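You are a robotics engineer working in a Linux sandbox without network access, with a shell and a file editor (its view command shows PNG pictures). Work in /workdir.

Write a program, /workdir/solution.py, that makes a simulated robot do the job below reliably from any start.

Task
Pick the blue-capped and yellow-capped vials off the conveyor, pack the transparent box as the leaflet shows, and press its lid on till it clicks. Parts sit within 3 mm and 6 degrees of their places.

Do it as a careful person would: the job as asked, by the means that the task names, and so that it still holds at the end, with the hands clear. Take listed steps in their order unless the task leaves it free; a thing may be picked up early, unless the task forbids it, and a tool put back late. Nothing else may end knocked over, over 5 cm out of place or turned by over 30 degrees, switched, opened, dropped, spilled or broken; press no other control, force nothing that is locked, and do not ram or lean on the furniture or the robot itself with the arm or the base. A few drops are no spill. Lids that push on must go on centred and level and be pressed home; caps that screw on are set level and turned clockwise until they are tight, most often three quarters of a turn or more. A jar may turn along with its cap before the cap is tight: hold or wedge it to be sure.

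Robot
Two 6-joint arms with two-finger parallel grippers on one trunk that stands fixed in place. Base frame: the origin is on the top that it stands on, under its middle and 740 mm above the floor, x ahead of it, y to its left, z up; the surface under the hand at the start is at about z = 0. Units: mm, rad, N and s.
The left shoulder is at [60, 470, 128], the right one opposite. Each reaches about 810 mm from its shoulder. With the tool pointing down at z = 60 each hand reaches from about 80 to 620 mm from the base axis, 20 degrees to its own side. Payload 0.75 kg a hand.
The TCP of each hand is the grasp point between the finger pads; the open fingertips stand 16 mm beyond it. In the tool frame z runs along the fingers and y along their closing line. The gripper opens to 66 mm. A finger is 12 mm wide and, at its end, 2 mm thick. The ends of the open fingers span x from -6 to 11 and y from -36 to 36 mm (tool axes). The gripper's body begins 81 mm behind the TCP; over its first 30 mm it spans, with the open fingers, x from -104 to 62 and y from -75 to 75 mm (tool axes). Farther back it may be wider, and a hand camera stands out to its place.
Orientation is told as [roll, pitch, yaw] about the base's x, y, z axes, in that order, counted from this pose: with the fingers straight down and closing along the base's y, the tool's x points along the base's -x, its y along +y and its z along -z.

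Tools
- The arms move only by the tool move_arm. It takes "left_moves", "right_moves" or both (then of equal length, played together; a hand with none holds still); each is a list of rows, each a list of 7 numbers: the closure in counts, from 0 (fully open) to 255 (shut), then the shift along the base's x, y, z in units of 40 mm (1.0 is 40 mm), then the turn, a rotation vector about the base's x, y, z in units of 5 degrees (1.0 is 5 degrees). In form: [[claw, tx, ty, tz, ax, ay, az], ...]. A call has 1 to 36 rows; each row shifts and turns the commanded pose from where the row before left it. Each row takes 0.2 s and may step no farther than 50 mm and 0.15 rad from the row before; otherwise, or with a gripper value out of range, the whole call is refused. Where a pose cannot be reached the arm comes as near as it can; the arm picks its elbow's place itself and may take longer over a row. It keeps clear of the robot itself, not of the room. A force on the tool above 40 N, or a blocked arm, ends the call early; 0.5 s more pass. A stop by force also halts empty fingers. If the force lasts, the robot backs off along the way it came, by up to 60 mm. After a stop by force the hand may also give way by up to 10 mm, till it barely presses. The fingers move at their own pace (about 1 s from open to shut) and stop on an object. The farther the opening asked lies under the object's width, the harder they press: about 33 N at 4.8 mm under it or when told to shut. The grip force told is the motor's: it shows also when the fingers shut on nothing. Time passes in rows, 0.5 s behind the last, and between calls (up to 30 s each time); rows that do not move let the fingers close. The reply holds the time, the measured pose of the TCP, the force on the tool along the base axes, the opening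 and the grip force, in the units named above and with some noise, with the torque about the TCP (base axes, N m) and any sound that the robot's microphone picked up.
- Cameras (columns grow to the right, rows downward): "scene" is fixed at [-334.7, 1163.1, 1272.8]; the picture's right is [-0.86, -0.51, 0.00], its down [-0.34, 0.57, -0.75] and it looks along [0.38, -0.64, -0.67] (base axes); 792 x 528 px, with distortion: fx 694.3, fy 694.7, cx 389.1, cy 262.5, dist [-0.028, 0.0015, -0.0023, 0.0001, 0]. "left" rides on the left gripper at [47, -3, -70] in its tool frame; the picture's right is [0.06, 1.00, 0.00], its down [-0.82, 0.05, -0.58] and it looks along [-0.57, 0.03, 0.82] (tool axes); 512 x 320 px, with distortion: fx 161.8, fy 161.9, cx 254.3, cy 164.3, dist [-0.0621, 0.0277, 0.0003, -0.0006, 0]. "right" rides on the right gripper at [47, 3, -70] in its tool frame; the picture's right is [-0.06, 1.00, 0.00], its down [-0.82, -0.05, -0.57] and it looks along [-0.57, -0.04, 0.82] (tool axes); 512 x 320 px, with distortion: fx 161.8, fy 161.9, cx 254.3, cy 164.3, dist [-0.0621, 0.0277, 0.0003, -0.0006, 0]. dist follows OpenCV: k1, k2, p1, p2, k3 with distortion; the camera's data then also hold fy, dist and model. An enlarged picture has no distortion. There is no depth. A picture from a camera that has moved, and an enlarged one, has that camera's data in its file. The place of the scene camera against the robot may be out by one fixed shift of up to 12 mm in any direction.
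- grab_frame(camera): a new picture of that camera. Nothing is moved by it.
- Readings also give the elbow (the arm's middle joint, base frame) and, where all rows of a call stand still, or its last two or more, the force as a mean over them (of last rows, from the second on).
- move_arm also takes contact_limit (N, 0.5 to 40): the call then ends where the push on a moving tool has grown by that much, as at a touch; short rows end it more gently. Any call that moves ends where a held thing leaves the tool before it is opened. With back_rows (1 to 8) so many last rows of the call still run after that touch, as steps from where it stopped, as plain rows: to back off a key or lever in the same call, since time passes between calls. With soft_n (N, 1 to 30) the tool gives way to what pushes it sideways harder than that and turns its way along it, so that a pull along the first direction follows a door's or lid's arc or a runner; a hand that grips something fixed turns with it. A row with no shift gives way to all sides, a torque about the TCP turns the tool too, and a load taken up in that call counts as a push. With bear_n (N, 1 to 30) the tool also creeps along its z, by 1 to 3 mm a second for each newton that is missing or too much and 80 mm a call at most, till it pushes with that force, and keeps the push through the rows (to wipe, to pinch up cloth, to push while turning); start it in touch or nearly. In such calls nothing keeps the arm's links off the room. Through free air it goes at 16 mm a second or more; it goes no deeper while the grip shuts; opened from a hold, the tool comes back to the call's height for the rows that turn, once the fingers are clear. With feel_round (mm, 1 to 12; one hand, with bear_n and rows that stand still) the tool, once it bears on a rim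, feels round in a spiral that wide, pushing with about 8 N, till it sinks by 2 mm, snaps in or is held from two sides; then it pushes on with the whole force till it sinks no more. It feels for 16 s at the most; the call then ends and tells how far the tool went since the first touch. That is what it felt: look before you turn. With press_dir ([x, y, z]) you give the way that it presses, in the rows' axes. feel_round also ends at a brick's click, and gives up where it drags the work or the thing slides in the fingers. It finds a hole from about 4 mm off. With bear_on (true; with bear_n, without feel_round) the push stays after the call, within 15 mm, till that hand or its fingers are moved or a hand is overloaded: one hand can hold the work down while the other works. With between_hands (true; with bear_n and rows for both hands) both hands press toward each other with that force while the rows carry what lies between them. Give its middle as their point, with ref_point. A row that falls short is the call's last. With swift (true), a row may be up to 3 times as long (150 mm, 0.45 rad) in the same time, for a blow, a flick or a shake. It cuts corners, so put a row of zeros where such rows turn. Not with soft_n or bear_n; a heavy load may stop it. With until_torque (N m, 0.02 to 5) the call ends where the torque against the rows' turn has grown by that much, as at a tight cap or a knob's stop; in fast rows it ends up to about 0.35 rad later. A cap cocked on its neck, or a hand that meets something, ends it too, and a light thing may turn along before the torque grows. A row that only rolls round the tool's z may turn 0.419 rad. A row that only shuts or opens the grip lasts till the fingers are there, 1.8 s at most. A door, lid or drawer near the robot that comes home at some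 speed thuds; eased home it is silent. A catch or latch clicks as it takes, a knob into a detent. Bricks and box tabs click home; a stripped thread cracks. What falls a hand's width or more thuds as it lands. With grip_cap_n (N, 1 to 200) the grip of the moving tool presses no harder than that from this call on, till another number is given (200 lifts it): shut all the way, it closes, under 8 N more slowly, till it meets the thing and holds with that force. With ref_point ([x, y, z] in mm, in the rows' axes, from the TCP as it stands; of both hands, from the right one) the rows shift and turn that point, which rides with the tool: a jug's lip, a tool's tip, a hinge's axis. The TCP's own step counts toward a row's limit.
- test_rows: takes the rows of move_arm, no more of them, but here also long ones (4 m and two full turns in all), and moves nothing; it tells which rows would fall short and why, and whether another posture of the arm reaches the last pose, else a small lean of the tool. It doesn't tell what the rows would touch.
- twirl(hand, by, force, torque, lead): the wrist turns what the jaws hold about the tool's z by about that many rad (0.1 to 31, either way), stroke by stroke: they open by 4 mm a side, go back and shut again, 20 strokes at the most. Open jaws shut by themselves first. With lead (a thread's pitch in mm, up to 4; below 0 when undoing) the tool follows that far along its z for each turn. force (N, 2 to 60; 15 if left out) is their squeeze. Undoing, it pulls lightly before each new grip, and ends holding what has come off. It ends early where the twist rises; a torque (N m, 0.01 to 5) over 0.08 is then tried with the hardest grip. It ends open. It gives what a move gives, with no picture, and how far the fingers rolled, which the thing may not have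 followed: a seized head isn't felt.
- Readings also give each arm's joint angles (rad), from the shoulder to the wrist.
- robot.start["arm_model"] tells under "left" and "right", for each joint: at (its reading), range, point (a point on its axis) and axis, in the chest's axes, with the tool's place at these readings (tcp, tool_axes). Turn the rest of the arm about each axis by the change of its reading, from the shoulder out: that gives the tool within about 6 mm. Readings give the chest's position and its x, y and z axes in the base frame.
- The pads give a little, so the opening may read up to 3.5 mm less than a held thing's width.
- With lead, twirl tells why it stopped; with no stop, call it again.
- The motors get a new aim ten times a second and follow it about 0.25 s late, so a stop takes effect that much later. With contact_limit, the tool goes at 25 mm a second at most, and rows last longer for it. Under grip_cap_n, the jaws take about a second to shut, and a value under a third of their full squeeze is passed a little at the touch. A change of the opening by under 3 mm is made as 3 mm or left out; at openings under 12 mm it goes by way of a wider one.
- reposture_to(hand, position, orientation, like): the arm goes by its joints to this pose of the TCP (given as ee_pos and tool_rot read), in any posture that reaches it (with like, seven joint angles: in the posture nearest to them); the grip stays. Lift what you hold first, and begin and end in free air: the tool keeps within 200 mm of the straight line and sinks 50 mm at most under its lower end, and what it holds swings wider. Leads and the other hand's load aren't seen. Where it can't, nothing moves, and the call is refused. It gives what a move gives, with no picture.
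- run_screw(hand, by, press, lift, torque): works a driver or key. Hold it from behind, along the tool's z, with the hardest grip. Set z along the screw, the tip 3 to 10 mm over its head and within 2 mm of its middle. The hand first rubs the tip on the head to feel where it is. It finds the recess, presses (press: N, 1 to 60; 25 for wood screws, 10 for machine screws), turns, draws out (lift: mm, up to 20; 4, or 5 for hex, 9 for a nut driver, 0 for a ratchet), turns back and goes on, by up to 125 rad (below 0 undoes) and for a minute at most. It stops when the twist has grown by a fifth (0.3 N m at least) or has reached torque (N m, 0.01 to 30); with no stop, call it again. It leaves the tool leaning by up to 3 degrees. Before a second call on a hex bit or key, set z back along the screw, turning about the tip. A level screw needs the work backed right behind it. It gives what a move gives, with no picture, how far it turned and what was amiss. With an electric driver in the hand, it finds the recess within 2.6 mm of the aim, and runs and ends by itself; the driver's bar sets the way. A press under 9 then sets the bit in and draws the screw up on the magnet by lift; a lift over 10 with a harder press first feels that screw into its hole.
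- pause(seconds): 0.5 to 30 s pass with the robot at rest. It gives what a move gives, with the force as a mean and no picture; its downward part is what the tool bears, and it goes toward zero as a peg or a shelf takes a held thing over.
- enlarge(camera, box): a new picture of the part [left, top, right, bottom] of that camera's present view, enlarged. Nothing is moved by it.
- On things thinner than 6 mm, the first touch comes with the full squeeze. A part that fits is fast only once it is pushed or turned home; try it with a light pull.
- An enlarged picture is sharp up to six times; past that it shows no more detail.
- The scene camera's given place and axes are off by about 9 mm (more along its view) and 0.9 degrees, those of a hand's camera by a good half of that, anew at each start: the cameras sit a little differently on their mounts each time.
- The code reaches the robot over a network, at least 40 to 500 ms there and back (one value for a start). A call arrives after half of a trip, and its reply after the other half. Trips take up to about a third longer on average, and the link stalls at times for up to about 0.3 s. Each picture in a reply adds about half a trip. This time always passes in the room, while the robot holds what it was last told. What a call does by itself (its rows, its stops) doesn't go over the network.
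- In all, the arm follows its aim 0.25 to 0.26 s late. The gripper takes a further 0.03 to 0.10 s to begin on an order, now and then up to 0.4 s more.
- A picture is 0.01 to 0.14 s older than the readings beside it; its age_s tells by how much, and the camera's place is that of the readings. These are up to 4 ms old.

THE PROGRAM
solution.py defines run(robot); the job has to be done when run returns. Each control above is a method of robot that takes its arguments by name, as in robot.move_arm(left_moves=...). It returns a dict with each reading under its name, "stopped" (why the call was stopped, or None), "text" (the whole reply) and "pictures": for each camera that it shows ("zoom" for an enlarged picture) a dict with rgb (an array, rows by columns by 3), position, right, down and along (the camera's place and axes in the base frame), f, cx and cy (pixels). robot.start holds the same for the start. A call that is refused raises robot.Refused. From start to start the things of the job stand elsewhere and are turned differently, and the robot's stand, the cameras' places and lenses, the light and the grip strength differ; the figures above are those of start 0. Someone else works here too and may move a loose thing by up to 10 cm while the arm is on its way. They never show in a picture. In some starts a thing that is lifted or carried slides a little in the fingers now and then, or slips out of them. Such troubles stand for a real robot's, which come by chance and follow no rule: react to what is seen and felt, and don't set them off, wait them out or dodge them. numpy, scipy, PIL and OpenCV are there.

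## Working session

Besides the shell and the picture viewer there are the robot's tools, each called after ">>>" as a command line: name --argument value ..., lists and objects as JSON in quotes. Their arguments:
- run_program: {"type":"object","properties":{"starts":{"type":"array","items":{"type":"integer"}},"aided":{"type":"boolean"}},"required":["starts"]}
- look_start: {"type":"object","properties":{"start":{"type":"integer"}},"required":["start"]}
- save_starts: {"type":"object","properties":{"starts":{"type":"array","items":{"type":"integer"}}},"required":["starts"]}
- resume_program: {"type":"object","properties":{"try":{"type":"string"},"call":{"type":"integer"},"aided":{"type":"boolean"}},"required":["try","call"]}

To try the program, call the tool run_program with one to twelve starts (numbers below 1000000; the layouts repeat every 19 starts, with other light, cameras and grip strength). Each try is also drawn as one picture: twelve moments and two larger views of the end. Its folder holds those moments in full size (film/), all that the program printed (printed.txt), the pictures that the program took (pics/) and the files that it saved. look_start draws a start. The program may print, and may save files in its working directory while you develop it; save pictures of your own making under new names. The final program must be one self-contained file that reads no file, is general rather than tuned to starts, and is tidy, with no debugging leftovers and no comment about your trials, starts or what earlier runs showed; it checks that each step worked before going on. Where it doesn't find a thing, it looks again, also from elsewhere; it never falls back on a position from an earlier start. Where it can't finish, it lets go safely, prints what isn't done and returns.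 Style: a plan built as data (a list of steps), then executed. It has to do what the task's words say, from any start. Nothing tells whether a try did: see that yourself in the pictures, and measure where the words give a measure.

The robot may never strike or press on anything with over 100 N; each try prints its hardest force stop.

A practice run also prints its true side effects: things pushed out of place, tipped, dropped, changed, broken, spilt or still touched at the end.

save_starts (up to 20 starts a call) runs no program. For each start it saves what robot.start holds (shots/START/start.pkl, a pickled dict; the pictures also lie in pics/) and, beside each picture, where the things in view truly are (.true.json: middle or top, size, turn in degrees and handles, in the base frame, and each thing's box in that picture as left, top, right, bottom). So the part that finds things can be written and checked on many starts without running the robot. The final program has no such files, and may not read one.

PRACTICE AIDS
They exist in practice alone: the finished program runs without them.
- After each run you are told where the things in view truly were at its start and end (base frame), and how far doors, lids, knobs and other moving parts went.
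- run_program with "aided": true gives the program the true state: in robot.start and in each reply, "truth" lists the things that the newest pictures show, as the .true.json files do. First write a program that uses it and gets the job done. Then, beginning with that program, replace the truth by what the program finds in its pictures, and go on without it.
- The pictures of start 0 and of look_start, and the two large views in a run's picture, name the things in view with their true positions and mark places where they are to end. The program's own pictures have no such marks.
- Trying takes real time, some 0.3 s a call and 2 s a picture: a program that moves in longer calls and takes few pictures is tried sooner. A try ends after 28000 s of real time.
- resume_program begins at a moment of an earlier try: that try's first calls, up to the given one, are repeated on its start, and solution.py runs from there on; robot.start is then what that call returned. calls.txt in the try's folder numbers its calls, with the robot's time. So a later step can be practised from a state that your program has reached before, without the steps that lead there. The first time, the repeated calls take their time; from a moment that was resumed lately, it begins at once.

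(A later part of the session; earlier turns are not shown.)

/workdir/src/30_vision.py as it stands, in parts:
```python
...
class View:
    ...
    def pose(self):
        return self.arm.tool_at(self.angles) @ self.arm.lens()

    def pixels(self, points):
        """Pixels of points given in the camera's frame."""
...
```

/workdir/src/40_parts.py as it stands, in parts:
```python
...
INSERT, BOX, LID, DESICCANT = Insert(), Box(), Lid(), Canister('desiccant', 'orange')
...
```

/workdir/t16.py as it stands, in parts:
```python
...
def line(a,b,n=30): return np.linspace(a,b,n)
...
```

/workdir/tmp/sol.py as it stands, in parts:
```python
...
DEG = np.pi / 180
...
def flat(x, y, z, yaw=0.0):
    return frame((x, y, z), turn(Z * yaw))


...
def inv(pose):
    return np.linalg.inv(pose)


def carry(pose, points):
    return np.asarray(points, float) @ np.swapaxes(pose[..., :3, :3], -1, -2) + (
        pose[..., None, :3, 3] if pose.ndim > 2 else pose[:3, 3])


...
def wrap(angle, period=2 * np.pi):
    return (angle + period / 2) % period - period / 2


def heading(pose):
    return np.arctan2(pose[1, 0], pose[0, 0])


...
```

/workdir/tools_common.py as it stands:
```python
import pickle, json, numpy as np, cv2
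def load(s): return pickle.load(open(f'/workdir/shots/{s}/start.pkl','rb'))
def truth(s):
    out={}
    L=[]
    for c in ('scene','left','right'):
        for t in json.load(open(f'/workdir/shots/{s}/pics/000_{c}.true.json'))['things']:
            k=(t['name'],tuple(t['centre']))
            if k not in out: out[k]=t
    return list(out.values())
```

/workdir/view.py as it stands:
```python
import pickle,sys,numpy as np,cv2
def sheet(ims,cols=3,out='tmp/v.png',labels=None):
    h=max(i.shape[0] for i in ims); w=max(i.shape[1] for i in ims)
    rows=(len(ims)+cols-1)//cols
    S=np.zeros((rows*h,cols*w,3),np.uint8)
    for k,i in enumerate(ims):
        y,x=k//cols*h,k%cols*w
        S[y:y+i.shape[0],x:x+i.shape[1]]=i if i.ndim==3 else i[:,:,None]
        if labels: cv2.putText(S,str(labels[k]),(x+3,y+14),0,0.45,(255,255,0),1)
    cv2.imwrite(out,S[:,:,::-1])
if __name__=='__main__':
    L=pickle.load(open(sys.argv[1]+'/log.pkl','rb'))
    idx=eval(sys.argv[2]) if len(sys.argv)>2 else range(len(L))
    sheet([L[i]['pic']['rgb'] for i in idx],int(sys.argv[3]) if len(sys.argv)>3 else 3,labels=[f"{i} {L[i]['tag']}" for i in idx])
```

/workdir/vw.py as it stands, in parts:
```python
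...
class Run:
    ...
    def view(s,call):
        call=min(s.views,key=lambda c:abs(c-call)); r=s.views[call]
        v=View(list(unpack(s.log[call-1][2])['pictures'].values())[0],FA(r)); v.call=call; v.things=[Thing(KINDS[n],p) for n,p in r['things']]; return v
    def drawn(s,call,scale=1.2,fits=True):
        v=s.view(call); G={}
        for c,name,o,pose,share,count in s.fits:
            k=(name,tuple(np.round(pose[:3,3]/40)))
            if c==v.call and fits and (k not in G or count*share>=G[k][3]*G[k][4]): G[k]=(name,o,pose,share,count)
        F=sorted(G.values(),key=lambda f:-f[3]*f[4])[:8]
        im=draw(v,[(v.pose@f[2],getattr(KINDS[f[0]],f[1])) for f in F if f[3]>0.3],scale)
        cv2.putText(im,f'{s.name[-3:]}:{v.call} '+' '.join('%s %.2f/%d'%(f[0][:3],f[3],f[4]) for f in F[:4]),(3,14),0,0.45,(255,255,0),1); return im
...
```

```bash
cd /workdir && awk '/STEP 16/{f=1} f' runs/023_start113/log.txt | head -60 | cut -c1-170; echo; awk '/STEP 16/{f=1} f' runs/023_start117/log.txt | head -30 | cut -c1-200
```

```text
[378] STEP 16 put the desiccant into the middle of the insert
[381] found desiccant [ 295.11 -186.54    0.  ] 0
[381] grasp right desiccant [ 295.11 -186.54    0.  ] -> [272.92 -24.29  22.  ] cost 1.7 lean 10 z 41.4
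[384]   measured [-0.37  0.62  0.3   0.   -0.05 -0.  ]
[386]     nudge miss [-1.69 -0.3  -1.4   0.03  0.25  0.16] z 31.0 F [-5.  -7.4  0.7]
[390]   load at pinch x,y 0.02 0.14 height 30.9 swing -9.7 roll 0.0 share 1.00 n 48 w 18.1
[390]   picked width 18.1 held [ 5.24  0.12 30.43]
[393]   load at pinch x,y -0.02 0.18 height 30.7 swing -10.1 roll 0.0 share 1.00 n 48 w 18.1
[393]   holder [-0.94 -0.08  0.05 -0.    0.12  0.29]
[394]     nudge miss [-1.33 -1.57  0.72 -0.23 -0.14 -0.17] z 53.8 F [1.3 3.6 4.6]
[395]   load at pinch x,y -0.03 0.19 height 30.8 swing -10.1 roll -0.0 share 1.00 n 48 w 18.1
[395]   holder [-0.21 -0.54 -0.06  0.07  0.07 -0.22]
[396]     nudge miss [-0.24  0.66 -0.05  0.01 -0.12 -0.06] z 47.9 F [0.2 2.7 4.9]
[397]     nudge miss [-0.2  -0.93  0.62  0.08  0.31  0.3 ] z 33.6 F [1.4 3.3 4.5]
[398]   load unseen
[398]   sinks False off [-0.14 -0.97 11.38  0.11  0.28  0.32]
[402]   load at pinch x,y -0.07 0.17 height 30.9 swing -10.0 roll -0.0 share 1.00 n 48 w 18.1
[402]   holder [-0.07 -0.71 -0.22 -0.02  0.05  0.28]
[403]     nudge miss [ 0.2  -0.14  2.04  0.16 -0.28 -0.2 ] z 54.8 F [0.9 1.3 4.4]
[404]   load at pinch x,y -0.09 0.19 height 30.9 swing -10.1 roll -0.0 share 1.00 n 48 w 18.1
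[404]   holder [-0.18 -0.28 -0.01 -0.    0.08  0.11]
[405]     nudge miss [-1.31 -0.04 -0.23 -0.02  0.13  0.15] z 47.5 F [0.  1.9 4.1]
[406]     nudge miss [-0.4  -0.95  0.23 -0.12  0.11  0.09] z 46.5 F [0.6 2.7 4.3]
[407]     nudge miss [ 1.83  0.   -1.75 -0.03 -0.34  0.05] z 43.0 F [2.1 2.1 4.4]
[408]     nudge miss [-0.8  -0.08  1.53  0.13  0.03 -0.07] z 34.3 F [2.4 3.2 5.1]
[409]   load unseen
[409]   sinks False off [-0.88 -0.11 12.77  0.18  0.03 -0.06]
[413]   load at pinch x,y -0.12 0.16 height 31.0 swing -10.0 roll -0.0 share 1.00 n 48 w 18.1
[413]   holder [-0.28  0.17  0.04 -0.02  0.05 -0.01]
[414]     nudge miss [-0.52 -0.43  2.03  0.34 -0.1   0.03] z 54.8 F [0.8 2.8 5.9]
[415]   load at pinch x,y -0.15 0.18 height 30.9 swing -10.1 roll -0.0 share 1.00 n 48 w 18.1
[415]   holder [ 0.02 -0.49  0.24  0.07  0.06 -0.19]
[416]     nudge miss [-0.79 -0.7  -0.17 -0.3   0.14  0.27] z 47.9 F [0.1 3.5 3.8]
[417]     nudge miss [ 0.28 -0.3   0.21 -0.09  0.14  0.13] z 46.7 F [0.4 2.7 4.5]
[418]     nudge miss [ 0.17 -0.65 -0.05  0.    0.06 -0.32] z 33.0 F [1.  3.2 3.3]
[419]   load unseen
[419]   sinks False off [ 0.23 -0.43 11.13  0.01  0.04 -0.36]
[423]   load at pinch x,y -0.18 0.17 height 31.0 swing -10.1 roll -0.1 share 1.00 n 48 w 18.1
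[423]   holder [-0.    0.28 -0.14 -0.01  0.02  0.17]
[424]     nudge miss [-0.58  0.33  3.18  0.37  0.2   0.04] z 56.1 F [0.2 0.1 2.9]
[425]   load at pinch x,y -0.20 0.16 height 31.0 swing -10.2 roll -0.1 share 1.00 n 48 w 18.1
[425]   holder [-0.   -0.24  0.02  0.01  0.06 -0.16]
[426]     nudge miss [-0.28 -0.21  0.03  0.13  0.02  0.25] z 47.9 F [1.  3.3 3.7]
[427]     nudge miss [ 0.31 -0.61  0.34  0.09 -0.14 -0.37] z 33.2 F [0.7 2.8 5.3]
[428]   load unseen
[428]   sinks False off [ 0.35 -0.45 11.73  0.15 -0.15 -0.41]
[432]   load at pinch x,y -0.25 0.17 height 30.9 swing -10.4 roll -0.1 share 1.00 n 48 w 18.1
[432]   holder [-0.01  0.36 -0.06 -0.03 -0.01  0.25]
[433]     nudge miss [ 1.57 -0.78  2.91  0.29 -0.5  -0.14] z 55.8 F [0.5 2.5 3.6]
[434]   load at pinch x,y -0.25 0.19 height 31.0 swing -10.3 roll -0.1 share 1.00 n 49 w 18.1
[434]   holder [ 0.07 -0.07 -0.1   0.02  0.04  0.09]
[435]     nudge miss [-0.29 -0.84 -1.34 -0.11 -0.   -0.03] z 46.4 F [-0.5 -1.6  2.4]
[436]     nudge miss [ 0.35  1.41  0.57  0.05  0.05 -0.1 ] z 46.8 F [-3.7 -9.3 -1. ]
[437]     nudge miss [-0.17 -0.97 -2.38 -0.2   0.01  0.11] z 42.4 F [1.4 0.5 1.9]
[438]     nudge miss [-0.37  0.13  3.78 -0.    0.08  0.09] z 36.5 F [0.9 2.3 4. ]
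[439]   load unseen
[439]   sinks False off [-0.02  0.15 14.68  0.04  0.1   0.05]
[443]   load at pinch x,y -0.28 0.15 height 31.1 swing -10.2 roll -0.1 share 1.00 n 48 w 18.1
[443]   holder [ 0.16 -0.02 -0.13  0.08  0.04 -0.05]
[444]     nudge miss [ 0.03 -1.52  1.68 -0.03 -0.12 -0.34] z 54.3 F [0.9 2.6 3.9]

[403] STEP 16 put the desiccant into the middle of the insert
[423] found desiccant [ 547.4  -122.02    0.  ] 0
[423] grasp right desiccant [ 547.4  -122.02    0.  ] -> [278.55 -25.45  22.  ] cost 5.6 lean 25 z 42.5
[427]   measured [-0.15  2.48  0.74  0.1   0.01  0.  ]
[428]    ## ['stopped in row 8 (right hand): the force on the tool passed its limit at 50 N (the readings are from after the stop); the commanded pose is now the measured one']
[428]   ! pick the right arm was stopped in row 8 (right hand): the force on the tool passed its limit at 50 N (the readings are from after the stop)
[428] TROUBLE the right arm was stopped in row 8 (right hand): the force on the tool passed its limit at 50 N (the readings are from after the stop)
[430] STEP 16 put the desiccant into the middle of the insert
[433] found desiccant [ 546.91 -119.53    0.  ] -0
[433] grasp right desiccant [ 546.91 -119.53    0.  ] -> [278.55 -25.45  22.  ] cost 9.1 lean 30 z 42.6
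[436]   measured [ 0.12  0.06  0.82  0.1  -0.08 -0.  ]
[438]    ## ['stopped in row 5 (right hand): the force on the tool passed its limit at 50 N (the readings are from after the stop); the commanded pose is now the measured one']
[438]   ! nudge the right arm was stopped in row 5 (right hand): the force on the tool passed its limit at 50 N (the readings are from after the stop)
[438]   ! pick the right arm was stopped in row 5 (right hand): the force on the tool passed its limit at 50 N (the readings are from after the stop)
[438] TROUBLE the right arm was stopped in row 5 (right hand): the force on the tool passed its limit at 50 N (the readings are from after the stop)
[440] STEP 16 put the desiccant into the middle of the insert
[443] found desiccant [ 547.03 -119.67    0.  ] -0
[443] grasp right desiccant [ 547.03 -119.67    0.  ] -> [278.55 -25.45  22.  ] cost 13.2 lean 25 z 42.5
[446]   measured [ 0.32  0.17  0.54  0.12 -0.01  0.  ]
[448]    ## ['stopped in row 4 (right hand): the force on the tool passed its limit at 47 N (the readings are from after the stop); the commanded pose is now the measured one']
[448]   ! nudge the right arm was stopped in row 4 (right hand): the force on the tool passed its limit at 47 N (the readings are from after the stop)
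[448]   ! pick the right arm was stopped in row 4 (right hand): the force on the tool passed its limit at 47 N (the readings are from after the stop)
[448] TROUBLE the right arm was stopped in row 4 (right hand): the force on the tool passed its limit at 47 N (the readings are from after the stop)
```

```bash
cd /workdir && python vw.py 023_113 "[395,398,409,419,428,439]" 3 1.0
```

```text
(no output)
```

View /workdir/tmp/v.png

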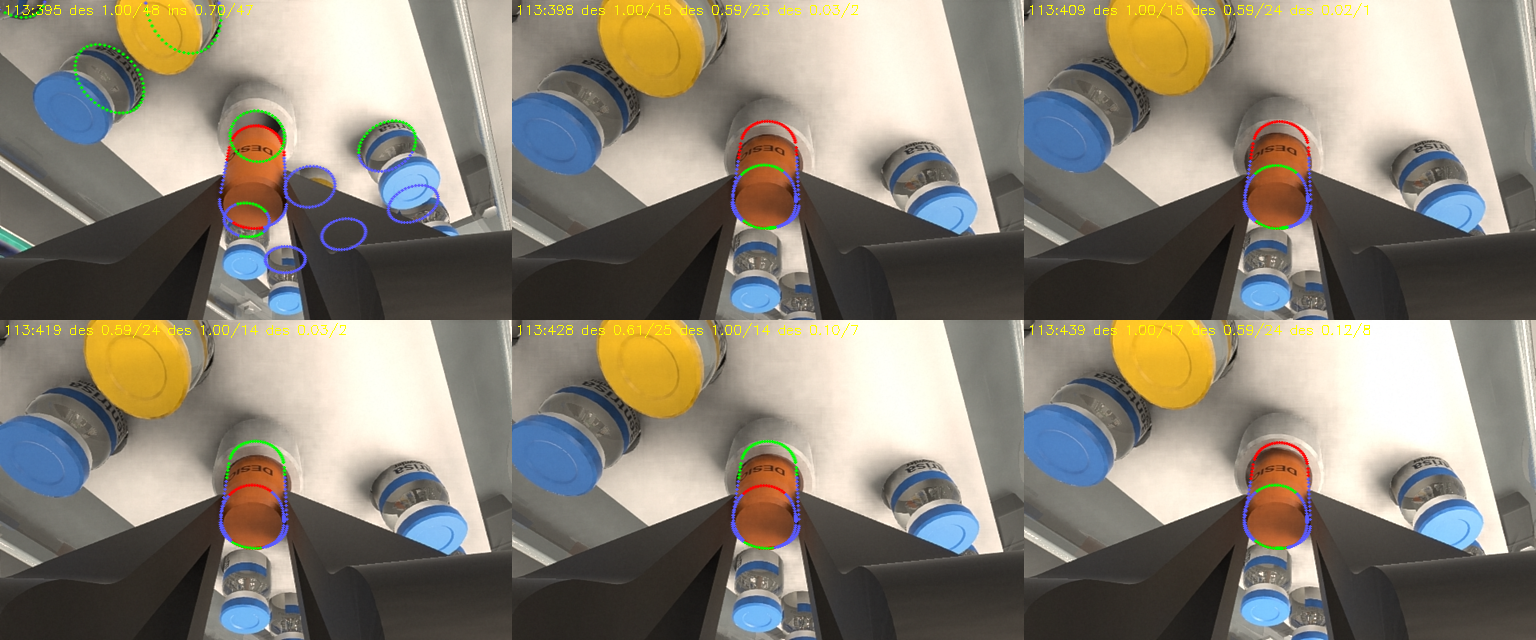

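```bash
cd /workdir && python vw.py 023_117 "[423,427,433,436,443,446]" 3 1.0; ls runs/023_start117/film | head -30; awk '/STEP 16/{f=1} f' runs/023_start117/log.txt | head -3; sed -n '404,430p' runs/023_start117/calls.txt | cut -c1-220
```

```text
00_0s.png
01_29s.png
02_74s.png
03_96s.png
04_124s.png
05_165s.png
06_231s.png
07_291s.png
08_364s.png
09_451s.png
10_620s.png
11_707s.png
[403] STEP 16 put the desiccant into the middle of the insert
[423] found desiccant [ 547.4  -122.02    0.  ] 0
[423] grasp right desiccant [ 547.4  -122.02    0.  ] -> [278.55 -25.45  22.  ] cost 5.6 lean 25 z 42.5
404 626.3 s move_arm
405 630.1 s move_arm
406 630.2 s grab_frame
407 632.1 s move_arm
408 632.1 s grab_frame
409 635.7 s move_arm
410 639.8 s move_arm
411 639.8 s grab_frame
412 644.0 s move_arm
413 647.6 s move_arm
414 647.6 s grab_frame
415 650.0 s move_arm
416 650.0 s grab_frame
417 652.6 s move_arm
418 652.6 s grab_frame
419 656.5 s move_arm
420 660.3 s move_arm
421 660.4 s grab_frame
422 662.9 s move_arm
423 662.9 s grab_frame
424 667.5 s move_arm
425 671.6 s move_arm
426 672.9 s move_arm
427 673.0 s enlarge
428 675.3 s move_arm
429 676.6 s move_arm
430 678.0 s move_arm
```

View /workdir/tmp/v.png

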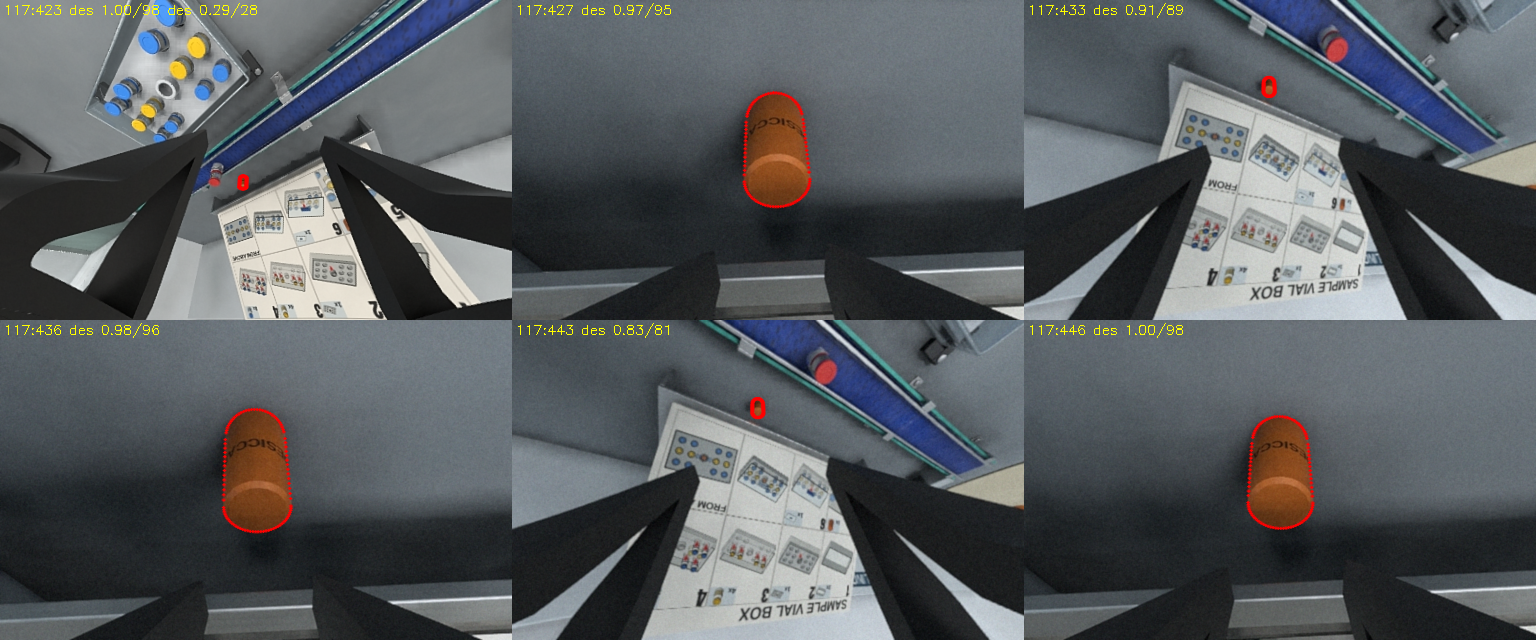

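View /workdir/runs/023_start117/film.png

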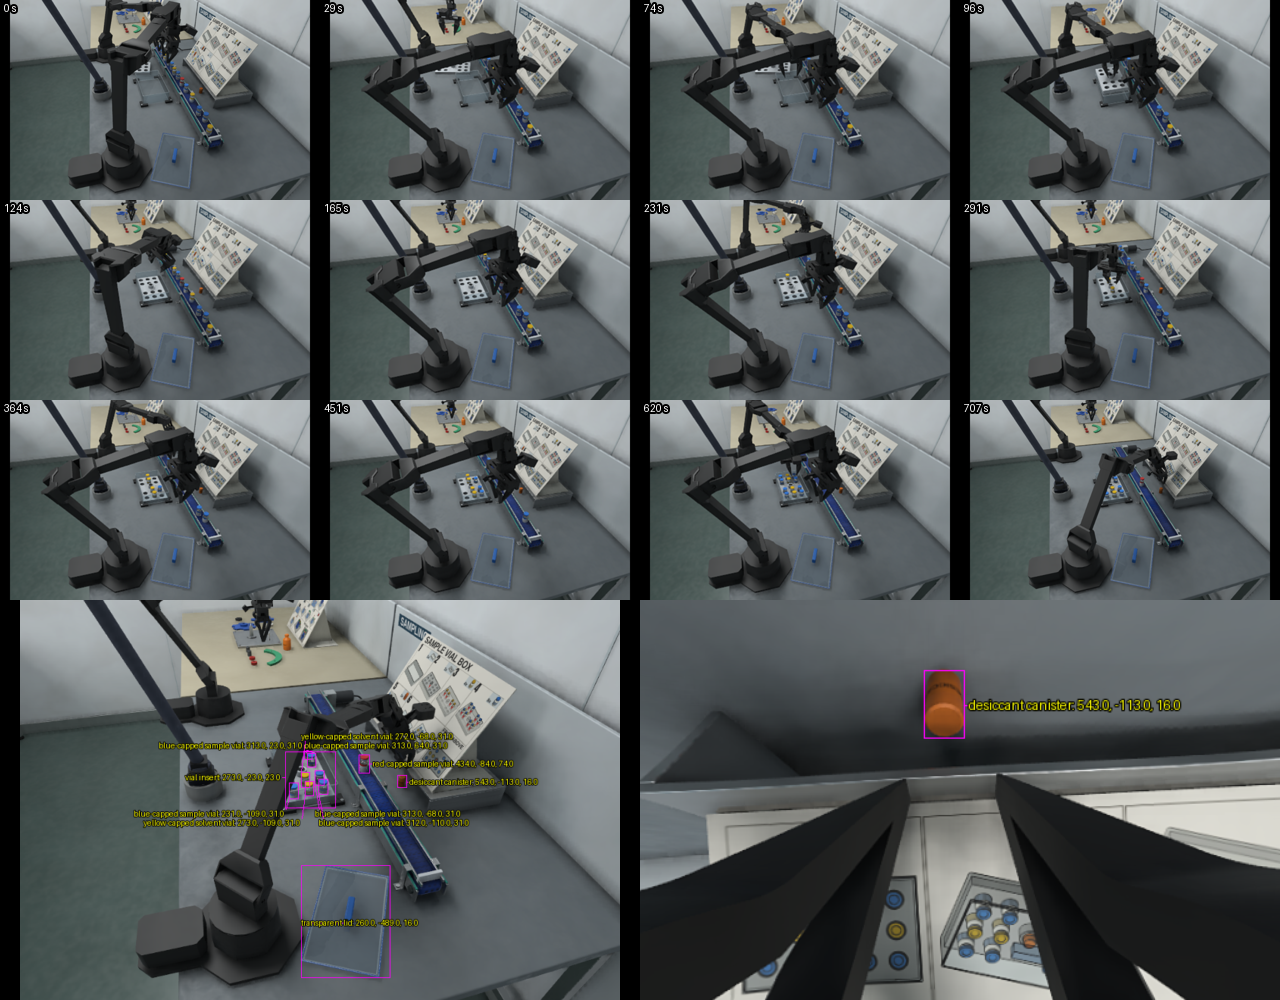

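```bash
cd /workdir && cat devlib.py | head -60; cat > t40.py <<'E'
from vw import *
R=Run('023_117')
for c in (426,428,429,435,437,438,445,447,448):
    n,k,r=R.log[c-1]; print(c,n,len(k.get('right_moves',[])),r['right_ee_pos'],np.array(r['right_tool_rot'])/DEG,r['right_ft_force'],r['right_ft_torque'],r['right_gripper_width'])
print(R.log[427][2]['text'])
for c in (427,436,446):
    v=R.views[c]; print(v['tool'][:3,3], [ (n,p[:3,3],heading(p)/DEG) for n,p in v['things'] if n in('box','desiccant')])
E
python t40.py
```

```text
import pickle, glob, json, sys, time, numpy as np, cv2, types
from tools_common import load, truth
from view import sheet
np.set_printoptions(linewidth=220,suppress=True,precision=2)
src=''.join(open(f).read() for f in sorted(glob.glob('/workdir/src/*.py')))
open('/workdir/tmp/sol.py','w').write(src); sys.path.insert(0,'/workdir/tmp')
import sol
from sol import *
class Fake:
    def __init__(s,start): s.start=start
def draw(view,items,s=2,crop=None):
    im=cv2.resize(view.rgb.astype(np.uint8),None,fx=s,fy=s,interpolation=cv2.INTER_CUBIC)
    for (pose,outline),c in zip(items,[(255,0,0),(0,255,0),(255,0,255),(255,255,0),(0,255,255)]*5):
        T=inv(view.pose)@pose; o=outline(inv(T)[:3,3]) if callable(outline) else outline
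        P=carry(T,o.points if hasattr(o,'points') else o)
        for (x,y),v in zip(view.pixels(P),view.shows(P)):
            if abs(x)<5000 and abs(y)<5000: cv2.circle(im,(int(((x+.5)*s-.5)*16),int(((y+.5)*s-.5)*16)),16,c if v else (90,90,255),-1,cv2.LINE_AA,4)
    return im
def unpack(r):
    r=dict(r)
    if r.get('pictures'): r['pictures']={c:{**p,'rgb':cv2.imdecode(p['rgb'],1)} for c,p in r['pictures'].items()}
    return r
class End(BaseException): pass
class Replay:
    class Refused(Exception): pass
    def __init__(s,run,stop=None):
        d=glob.glob(f'/workdir/runs/{run}*')[0] if not run.startswith('/') else run
        if '_' in run and not run.startswith('/'): d=f'/workdir/runs/{run}'
        st,s.log=pickle.load(open(d+'/rec.pkl','rb')); s.start=unpack(st); s.i=0; s.stop=stop
    def __getattr__(s,name):
        if name.startswith('__'): raise AttributeError(name)
        def call(**k):
            if s.i>=len(s.log) or s.i==s.stop: raise End()
            n,_,r=s.log[s.i]
            if n!=name: print('replay diverged at',s.i,n,name); raise End()
            s.i+=1; return unpack(r)
        return call
426 move_arm 4 [541.0, -105.8, 77.9] [ -3.32 -28.99   6.19] [7.7, 9.6, 7.2] [-0.24, 0.24, -0.17] 28.1
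428 move_arm 8 [541.0, -105.3, 77.8] [ -2.69 -30.19   5.04] [-1.6, 0.2, 3.3] [-0.02, -0.06, -0.01] 28.5
429 move_arm 3 [540.6, -104.7, 78.0] [ -2.69 -30.19   5.04] [0.1, -0.3, 0.1] [-0.15, 0.1, -0.1] 34.5
435 move_arm 5 [538.7, -102.2, 77.5] [ -3.38 -34.03   6.59] [-1.9, -0.3, 5.7] [-0.23, 0.19, -0.2] 28.1
437 move_arm 8 [538.3, -101.0, 77.3] [ -2.98 -35.41   6.36] [-13.6, -3.7, 33.4] [-0.9, 0.34, -0.68] 29.9
438 move_arm 10 [538.2, -101.2, 77.7] [ -2.81 -35.47   6.07] [0.9, 1.6, 5.5] [0.02, 0.02, -0.08] 28.8
445 move_arm 5 [540.0, -102.2, 77.4] [ -3.32 -28.48   5.5 ] [-15.8, -14.2, 1.9] [-0.09, -0.05, -0.07] 29.2
447 move_arm 8 [539.6, -101.5, 76.8] [ -2.29 -30.19   5.61] [-17.0, -5.5, 32.6] [-1.0, 0.43, -0.77] 30.6
448 move_arm 10 [539.5, -101.8, 77.2] [ -2.29 -30.31   5.39] [1.5, 2.2, 5.8] [0.02, 0.0, -0.09] 29.4
time: 675.3
left_ee_pos: [254.3, 456.6, 277.2]
left_tool_rot: [0.011, 0.066, -0.092]
left_ft_force: [0.5, -0.6, 2.5]
left_ft_torque: [0.02, 0.05, 0.0]
left_gripper_width: 66.0
left_grip_force: 0.1
left_joint angles: [0.08, -0.483, 0.0, 1.869, -0.012, 1.822, -0.016]
left_elbow: [-26.1, 477.1, 421.1]
right_ee_pos: [541.0, -105.3, 77.8]
right_tool_rot: [-0.047, -0.527, 0.088]
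right_ft_force: [-1.6, 0.2, 3.3]
right_ft_torque: [-0.02, -0.06, -0.01]
right_gripper_width: 28.5
right_grip_force: 1.3
right_joint angles: [0.766, 0.686, 0.0, 1.126, -0.438, 0.981, 0.873]
right_elbow: [229.9, -306.0, 321.8]
right joints allow a turn about the tool's z of: [2.094, -3.84]
chest position: [-0.0, 0.1, 128.0]
chest axes: [[1.0, 0.0001, 0.0001], [-0.0001, 1.0, 0.0], [-0.0001, 0.0, 1.0]]
stops so far: 1, the hardest at 50 N
stopped in row 8 (right hand): the force on the tool passed its limit at 50 N (the readings are from after the stop); the commanded pose is now the measured one
[ 545.98 -122.65   75.29] [('box', array([280.12, -27.37,   0.  ]), np.float64(88.98572528030856)), ('desiccant', array([ 547.4 , -122.02,    0.  ]), np.float64(1.5318191048382387e-05))]
[ 544.48 -120.48   74.23] [('box', array([280.12, -27.37,   0.  ]), np.float64(88.98572528030856)), ('desiccant', array([ 546.91, -119.53,    0.  ]), np.float64(-0.0001822254062037026))]
[ 544.93 -118.63   74.57] [('box', array([280.12, -27.37,   0.  ]), np.float64(88.98572528030856)), ('desiccant', array([ 547.03, -119.67,    0.  ]), np.float64(-0.00011637154934844171))]
```

```bash
cd /workdir && python - <<'E'
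from vw import *
R=Run('023_117')
cs=[c for c in R.views if c>403]
print(cs)
sheet([R.drawn(c,1.0,False) for c in cs[:9]],3)
for c in cs: print(c,R.views[c]['side'],R.views[c]['pose'][:3,3],R.views[c]['pose'][:3,2])
E
```

```text
[406, 408, 411, 414, 416, 418, 421, 423, 427, 433, 436, 443, 446]
406 right [ 181.1  -112.68  304.7 ] [ 0.31  0.47 -0.83]
408 right [ 111.67 -195.78  317.45] [ 0.17  0.55 -0.82]
411 left [136.22 124.39 298.56] [ 0.23 -0.67 -0.7 ]
414 right [ 295.16 -141.37  298.46] [ 0.51  0.47 -0.72]
416 right [ 172.82 -306.93  320.37] [ 0.43  0.39 -0.82]
418 right [  44.24 -273.55  309.06] [ 0.03  0.56 -0.83]
421 left [110.63 154.41 309.41] [ 0.19 -0.54 -0.82]
423 left [299.48 141.95 299.7 ] [ 0.53 -0.47 -0.7 ]
427 right [ 482.8  -118.2   106.23] [ 0.87 -0.02 -0.49]
433 right [ 409.88 -182.57  293.6 ] [ 0.72  0.39 -0.58]
436 right [ 478.82 -115.71   99.41] [ 0.91 -0.03 -0.41]
443 right [ 409.2  -184.41  292.87] [ 0.72  0.39 -0.58]
446 right [ 482.11 -113.47  106.1 ] [ 0.86 -0.03 -0.5 ]
```

View /workdir/tmp/v.png

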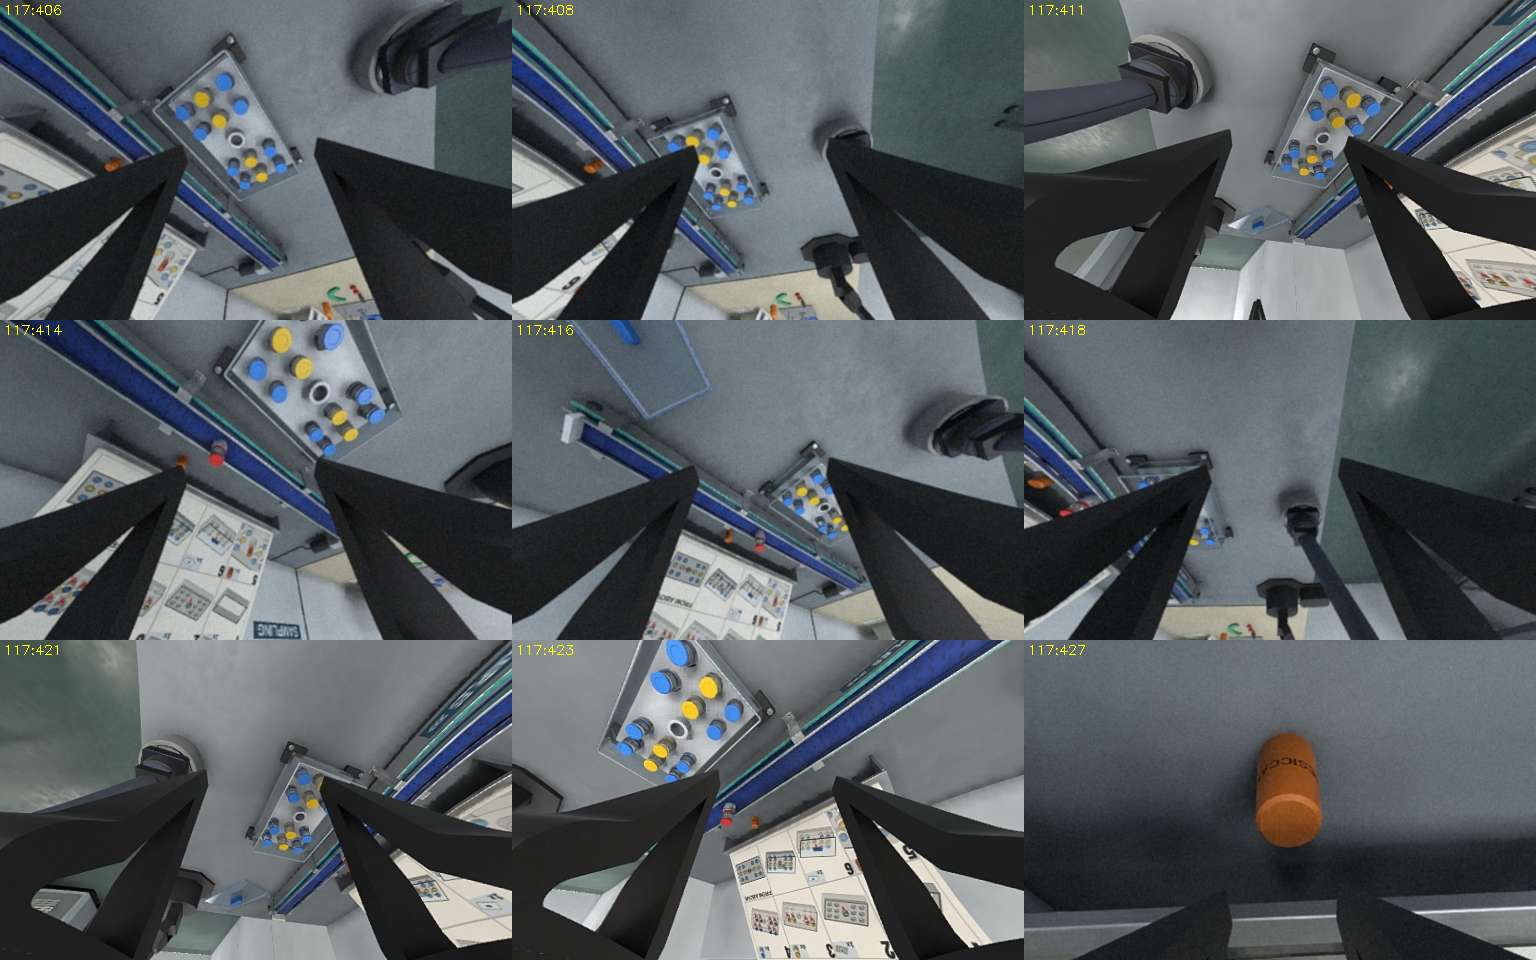

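```bash
cd /workdir && cat > t41.py <<'E'
from vw import *
R=Run('023_117')
ims=[]
cs=(414,416,423,427,436,433,443)
# profile across the ledge: for each view, brightness as a function of the elevation of the plane through the eye along y
Z0=np.zeros((500,700,3),np.uint8)
out=[]
for c in cs:
    v=R.view(c); box=[t for t in v.things if t.kind is BOX][0]; st=flat(*box.place,wrap(heading(box.pose)+90*DEG,np.pi))
    st=flat(*box.place,0*heading(st))
    eye=carry(inv(st),v.pose[:3,3])
    xs=np.arange(220,360,0.2); zs=np.arange(120,-10,-0.2)
    X_,Z_=np.meshgrid(xs,zs); acc=0;n=0
    for y in ((-110,-100,-90) if c!=423 else (-60,-40,-20)) if c not in (414,416) else (-10,20,50):
        P=carry(inv(v.pose)@st,np.stack([X_,np.full_like(X_,y),Z_],-1)); px=v.pixels(P).astype(np.float32)
        acc=acc+cv2.remap(v.rgb,px,None,cv2.INTER_CUBIC); n+=1
    im=np.clip(acc/n*1.3,0,255).astype(np.uint8).copy()
    for x in range(220,360,10): cv2.line(im,((x-220)*5,0),((x-220)*5,650),(255,0,0) if x%50==0 else (90,90,0),1)
    for z in range(0,120,10): cv2.line(im,(0,(120-z)*5),(700,(120-z)*5),(255,0,0) if z%50==0 else (90,90,0),1)
    cv2.putText(im,str(c),(3,20),0,0.7,(255,255,0),2); out.append(cv2.resize(im,None,fx=0.72,fy=0.72,interpolation=cv2.INTER_AREA))
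sheet([out[i] for i in (0,1,2,3,4,5)],3)
E
python t41.py
```

```text
(no output)
```

View /workdir/tmp/v.png

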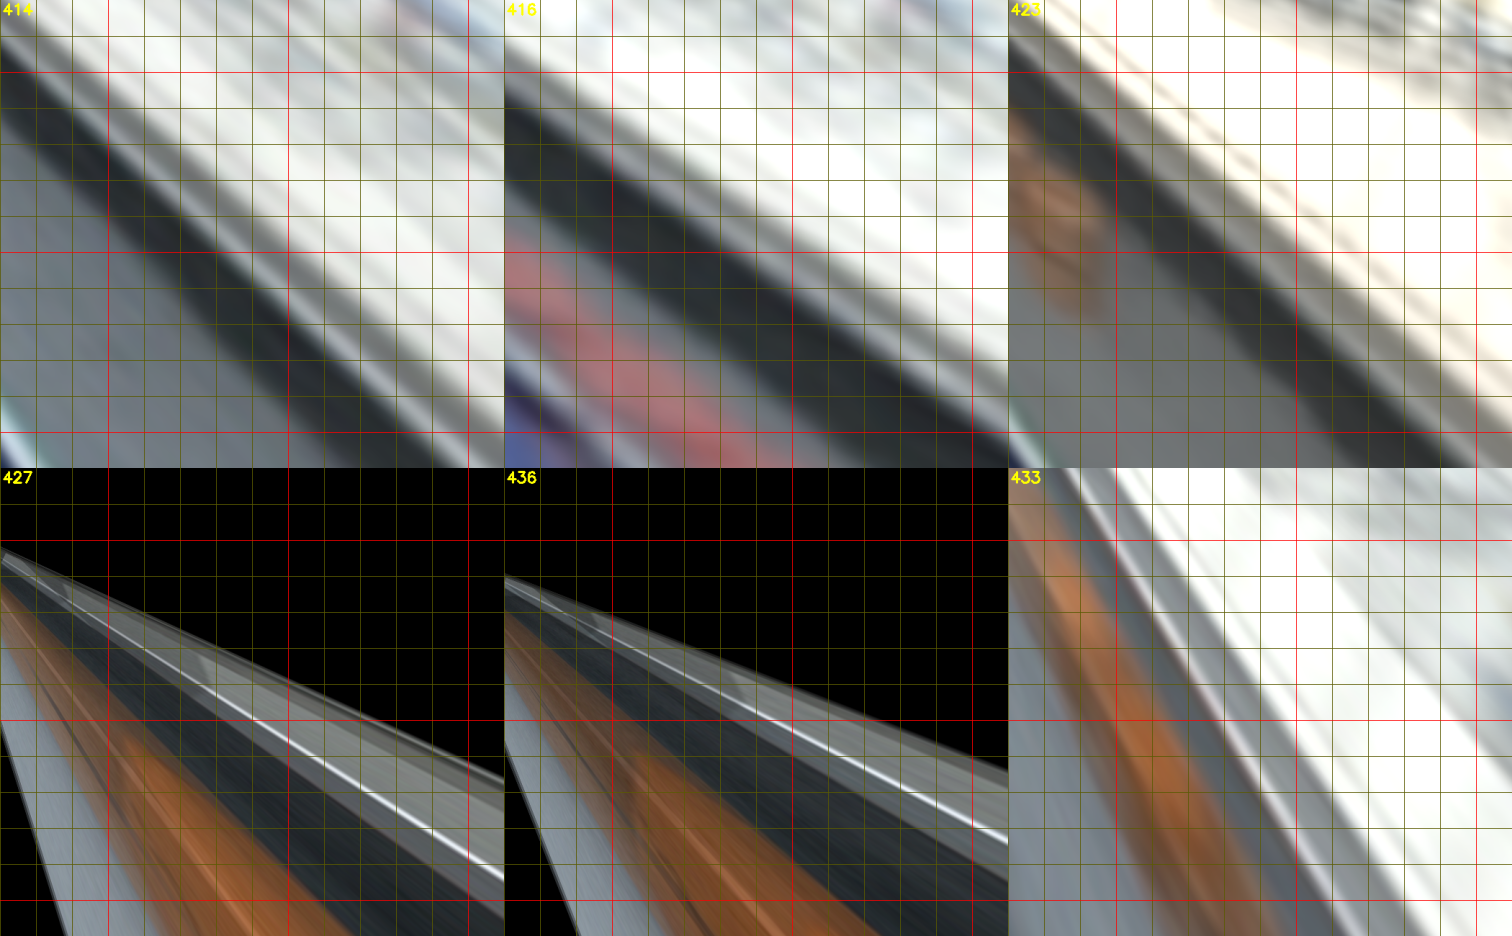

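```bash
cd /workdir && ls shots | head -30; ls shots/3 shots/3/pics; python - <<'E'
import json,glob
for f in sorted(glob.glob('/workdir/shots/3/**/*.true.json',recursive=True))[:1]:
    d=json.load(open(f)); print(f, type(d)); 
    for t in (d if isinstance(d,list) else d.get('things',d)):
        if 'vial' not in str(t)[:40] or 'insert' in str(t): print(t)
E
for r in runs/023*; do echo $r $(grep -h "learn.*box" $r/log.txt | tail -1 | cut -d' ' -f5- | cut -c1-50) "|" $(awk '/STEP 2 /{f=1} /STEP 3 /{f=0} f' $r/log.txt | grep "learn" | tail -1 | cut -d' ' -f5- | cut -c1-50); done
```

```text
0
1
10
11
12
13
14
15
16
17
18
2
3
4
5
6
7
8
9
shots/3:
pics
start.pkl

shots/3/pics:
000_left.json
000_left.png
000_left.true.json
000_right.json
000_right.png
000_right.true.json
000_scene.json
000_scene.png
000_scene.true.json
/workdir/shots/3/pics/000_left.true.json <class 'dict'>
{'name': 'vial insert', 'centre': [214.0, 239.0, 19.0], 'size': [223.0, 133.0, 38.0], 'yaw': 165.0, 'tilt': 0, 'foot_top_z': [0.0, 38.0], 'box': [283, -37, 450, 103]}
{'name': 'desiccant canister', 'centre': [543.0, -113.0, 16.0], 'size': [19.0, 19.0, 32.0], 'yaw': -82.0, 'tilt': 0, 'foot_top_z': [0.0, 32.0]}
{'name': 'transparent lid', 'centre': [260.0, -489.0, 16.0], 'size': [232.0, 142.0, 31.0], 'yaw': 63.0, 'tilt': 0, 'foot_top_z': [0.0, 31.0], 'box': [-176, -98, -8, 75]}
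runs/023_start112 0.43 [274.95 124.83 0. ] 89.82 share 0.99 n 285 | 0.36 [273.56 126.45 4. ] 89.76 share 1.00 n 421
runs/023_start113 0.89 [282. -22.38 0. ] 90.36 share 0.99 n 235 | 0.32 [281.36 -21.73 4. ] 90.05 share 0.95 n 386
runs/023_start114 0.74 [270.77 70.45 0. ] 89.03 share 1.00 n 240 | 0.32 [270.2 71.16 4. ] 88.99 share 1.00 n 410
runs/023_start115 1.24 [287.7 32.38 0. ] 91.17 share 0.99 n 220 | 0.24 [286.61 32.53 4. ] -88.91 share 1.00 n 41
runs/023_start116 1.45 [ 266.82 -123.19 0. ] 90.36 share 0.99 n | 0.33 [ 265.4 -121.43 4. ] 89.97 share 1.00 n
runs/023_start117 0.92 [286.42 -26.37 0. ] 89.74 share 1.00 n 226 | 0.54 [284.89 -24.5 4. ] 89.72 share 0.94 n 374
runs/023_start118 0.94 [263.98 -30.7 0. ] 89.05 share 1.00 n 233 | 0.18 [263.75 -30.15 4. ] 89.11 share 0.95 n 379
runs/023_start119 1.99 [278.4 -25.87 0. ] 89.93 share 0.99 n 237 | 0.20 [277.02 -23.86 4. ] 89.83 share 0.95 n 392
runs/023_start120 0.58 [164.78 -29.44 0. ] 89.10 share 1.00 n 185 | 0.36 [164.84 -27.74 4. ] 88.62 share 0.98 n 370
runs/023_start121 0.74 [184.11 -22.18 0. ] 90.16 share 1.00 n 208 | 0.39 [184.26 -21.64 4. ] 90.04 share 1.00 n 402
runs/023_start122 0.82 [219.62 20.41 0. ] 89.36 share 1.00 n 222 | 0.36 [218.79 21.88 4. ] 89.06 share 1.00 n 393
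runs/023_start123 1.04 [271.68 73.36 0. ] 89.79 share 0.99 n 272 | 0.31 [270.83 75.34 4. ] 89.95 share 1.00 n 413
```

```bash
cd /workdir && for r in 112 117 118 120; do echo == $r; awk '/STEP 2 /{f=1} /STEP 3 /{f=0} f' runs/023_start$r/log.txt | grep -v "load at" | cut -c1-130 | tail -14; done
```

```text
== 112
[36]   measured [-0.06  0.09  0.02 -0.01 -0.15  0.02]
[40]   drawn to [254.98 448.81   0.02] 66 [-8.3  0.8 -0.7]
[42]   picked width 28.2 held [-2.58  0.2  28.69]
[45]   holder kept
[46]     nudge miss [ 0.05 -0.36 -1.   -0.22 -0.03  0.05] z 71.9 F [ 1.1 -1.3  3.7]
[47]   holder kept
[48]     nudge miss [-0.41  0.32  0.1   0.13  0.14  0.06] z 68.0 F [0.7 0.4 4.3]
[49]     nudge miss [-0.49  0.31 -0.01 -0.05  0.04 -0.19] z 52.9 F [ 2.3 -3.4  4.1]
[50]   sinks True off [-0.72  0.33 48.86 -0.07  0.09 -0.21]
[51]     nudge miss [-2.13  2.09  3.44 -0.58 -0.27 -0.09] z 7.8 F [ 3.8 -3.   4.9]
[52]     nudge miss [-2.    2.07  0.48  0.07  0.15 -0.09] z 4.8 F [-6.1  9.8 -1.3]
[53]   sinks True off [-1.91  1.91  0.96  0.01  0.21 -0.13]
[57] learn left insert 0.44 [273.46 126.71   4.  ] 89.76 share 1.00 n 336
[59] learn left insert 0.36 [273.56 126.45   4.  ] 89.76 share 1.00 n 421
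== 117
[42]   picked width 29.9 held [ 5.16 -0.06 27.78]
[45]   holder kept
[46]     nudge miss [-1.75 -0.04 -0.09  0.25  0.04 -0.12] z 73.8 F [  7.  -16.3   1.4]
[47]   holder kept
[48]     nudge miss [ 0.82  0.64  0.23 -0.43 -0.08  0.18] z 69.1 F [  6.9 -16.4   0.5]
[49]     nudge miss [-0.27  0.01  4.14 -0.32 -0.13  0.12] z 71.5 F [-5.3 12.1 -3.3]
[50]     nudge miss [-1.17  0.19  5.27 -0.73 -0.18 -0.1 ] z 59.1 F [ 1.  -2.5  4.2]
[51]   sinks True off [-1.09  0.27 54.25 -0.29 -0.11 -0.08]
[52]     nudge miss [-1.41  1.21  9.09 -1.36 -0.4   0.12] z 14.4 F [ 2.8 -6.2  4.8]
[53]     nudge miss [-0.18  0.84  5.48 -0.66 -0.33  0.1 ] z 10.8 F [-4.6 11.8 -1.4]
[54]     nudge miss [-0.56  0.66  5.47 -0.7  -0.23  0.12] z 10.8 F [-3.1  5.   0. ]
[55]   sinks True off [-0.57  0.8   5.97 -0.41 -0.26  0.05]
[60] learn left insert 0.34 [284.81 -24.3    4.  ] 89.65 share 1.00 n 329
[62] learn left insert 0.54 [284.89 -24.5    4.  ] 89.72 share 0.94 n 374
== 118
[38]     nudge miss [ 0.16 -0.02 -0.8  -0.03  0.14 -0.05] z 28.9 F [-5.   7.7 -1.7]
[40]   drawn to [191.97 250.55  -0.4 ] 94 [-3.8  4.4 -0.7]
[42]   picked width 29.1 held [ 5.62 -0.11 29.18]
[45]   holder kept
[46]     nudge miss [-1.08  0.66 -1.72  0.18  0.02 -0.11] z 71.3 F [  4.7 -13.5   2.2]
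[47]   holder kept
[48]     nudge miss [ 0.02  0.67  0.46 -0.14  0.13 -0.07] z 68.4 F [  4.7 -14.5   2.5]
[49]     nudge miss [ 0.88  0.73  0.22 -0.34 -0.18  0.04] z 53.2 F [-0.7  0.4  3. ]
[50]   sinks True off [ 0.75  0.73 49.24 -0.35 -0.18  0.  ]
[51]     nudge miss [-1.14  2.69  3.57 -0.87 -0.29 -0.33] z 8.0 F [ 1.8 -4.8  4.5]
[52]     nudge miss [-0.11  1.25  0.86 -0.25 -0.15 -0.34] z 5.3 F [-4.1 12.7 -0.4]
[53]   sinks True off [-0.14  1.18  1.22 -0.12  0.01  0.06]
[58] learn left insert 0.20 [263.82 -30.01   4.  ] 89.03 share 1.00 n 332
[60] learn left insert 0.18 [263.75 -30.15   4.  ] 89.11 share 0.95 n 379
== 120
[50]   sinks False off [-0.4   0.08 52.48 -0.57 -0.45  0.68]
[54]   holder kept
[55]     nudge miss [ 0.39  1.83  0.69  0.43 -0.16  0.21] z 74.3 F [  4.  -15.9  -0.3]
[56]   holder kept
[57]     nudge miss [-0.66  1.12 -1.03 -0.38 -0.1   0.29] z 67.6 F [  2.7 -15.6  -0.8]
[58]     nudge miss [ 0.4  -1.93  6.99 -0.87 -0.16 -0.09] z 74.1 F [-3.3 11.3 -2.7]
[59]     nudge miss [ 1.07  1.01  2.74 -0.19 -0.1   0.11] z 68.4 F [ 0.3 -0.9  2.9]
[60]     nudge miss [-0.14  1.09  1.19 -0.14  0.11 -0.13] z 54.8 F [ 0.6 -1.9  3.2]
[61]   sinks True off [-0.18  0.96 49.92 -0.24  0.03 -0.17]
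[62]     nudge miss [-0.95  1.14  4.22 -0.76 -0.03  0.39] z 9.4 F [ 2.3 -5.2  5.3]
[63]     nudge miss [ 0.33  0.44  0.9  -0.13 -0.09 -0.06] z 6.1 F [-4.1 11.7 -0.1]
[64]   sinks True off [ 0.46  0.69  1.5   0.26 -0.55 -0.42]
[69] learn left insert 0.07 [165.05 -27.45   4.  ] 88.69 share 1.00 n 343
[71] learn left insert 0.36 [164.84 -27.74   4.  ] 88.62 share 0.98 n 370
```

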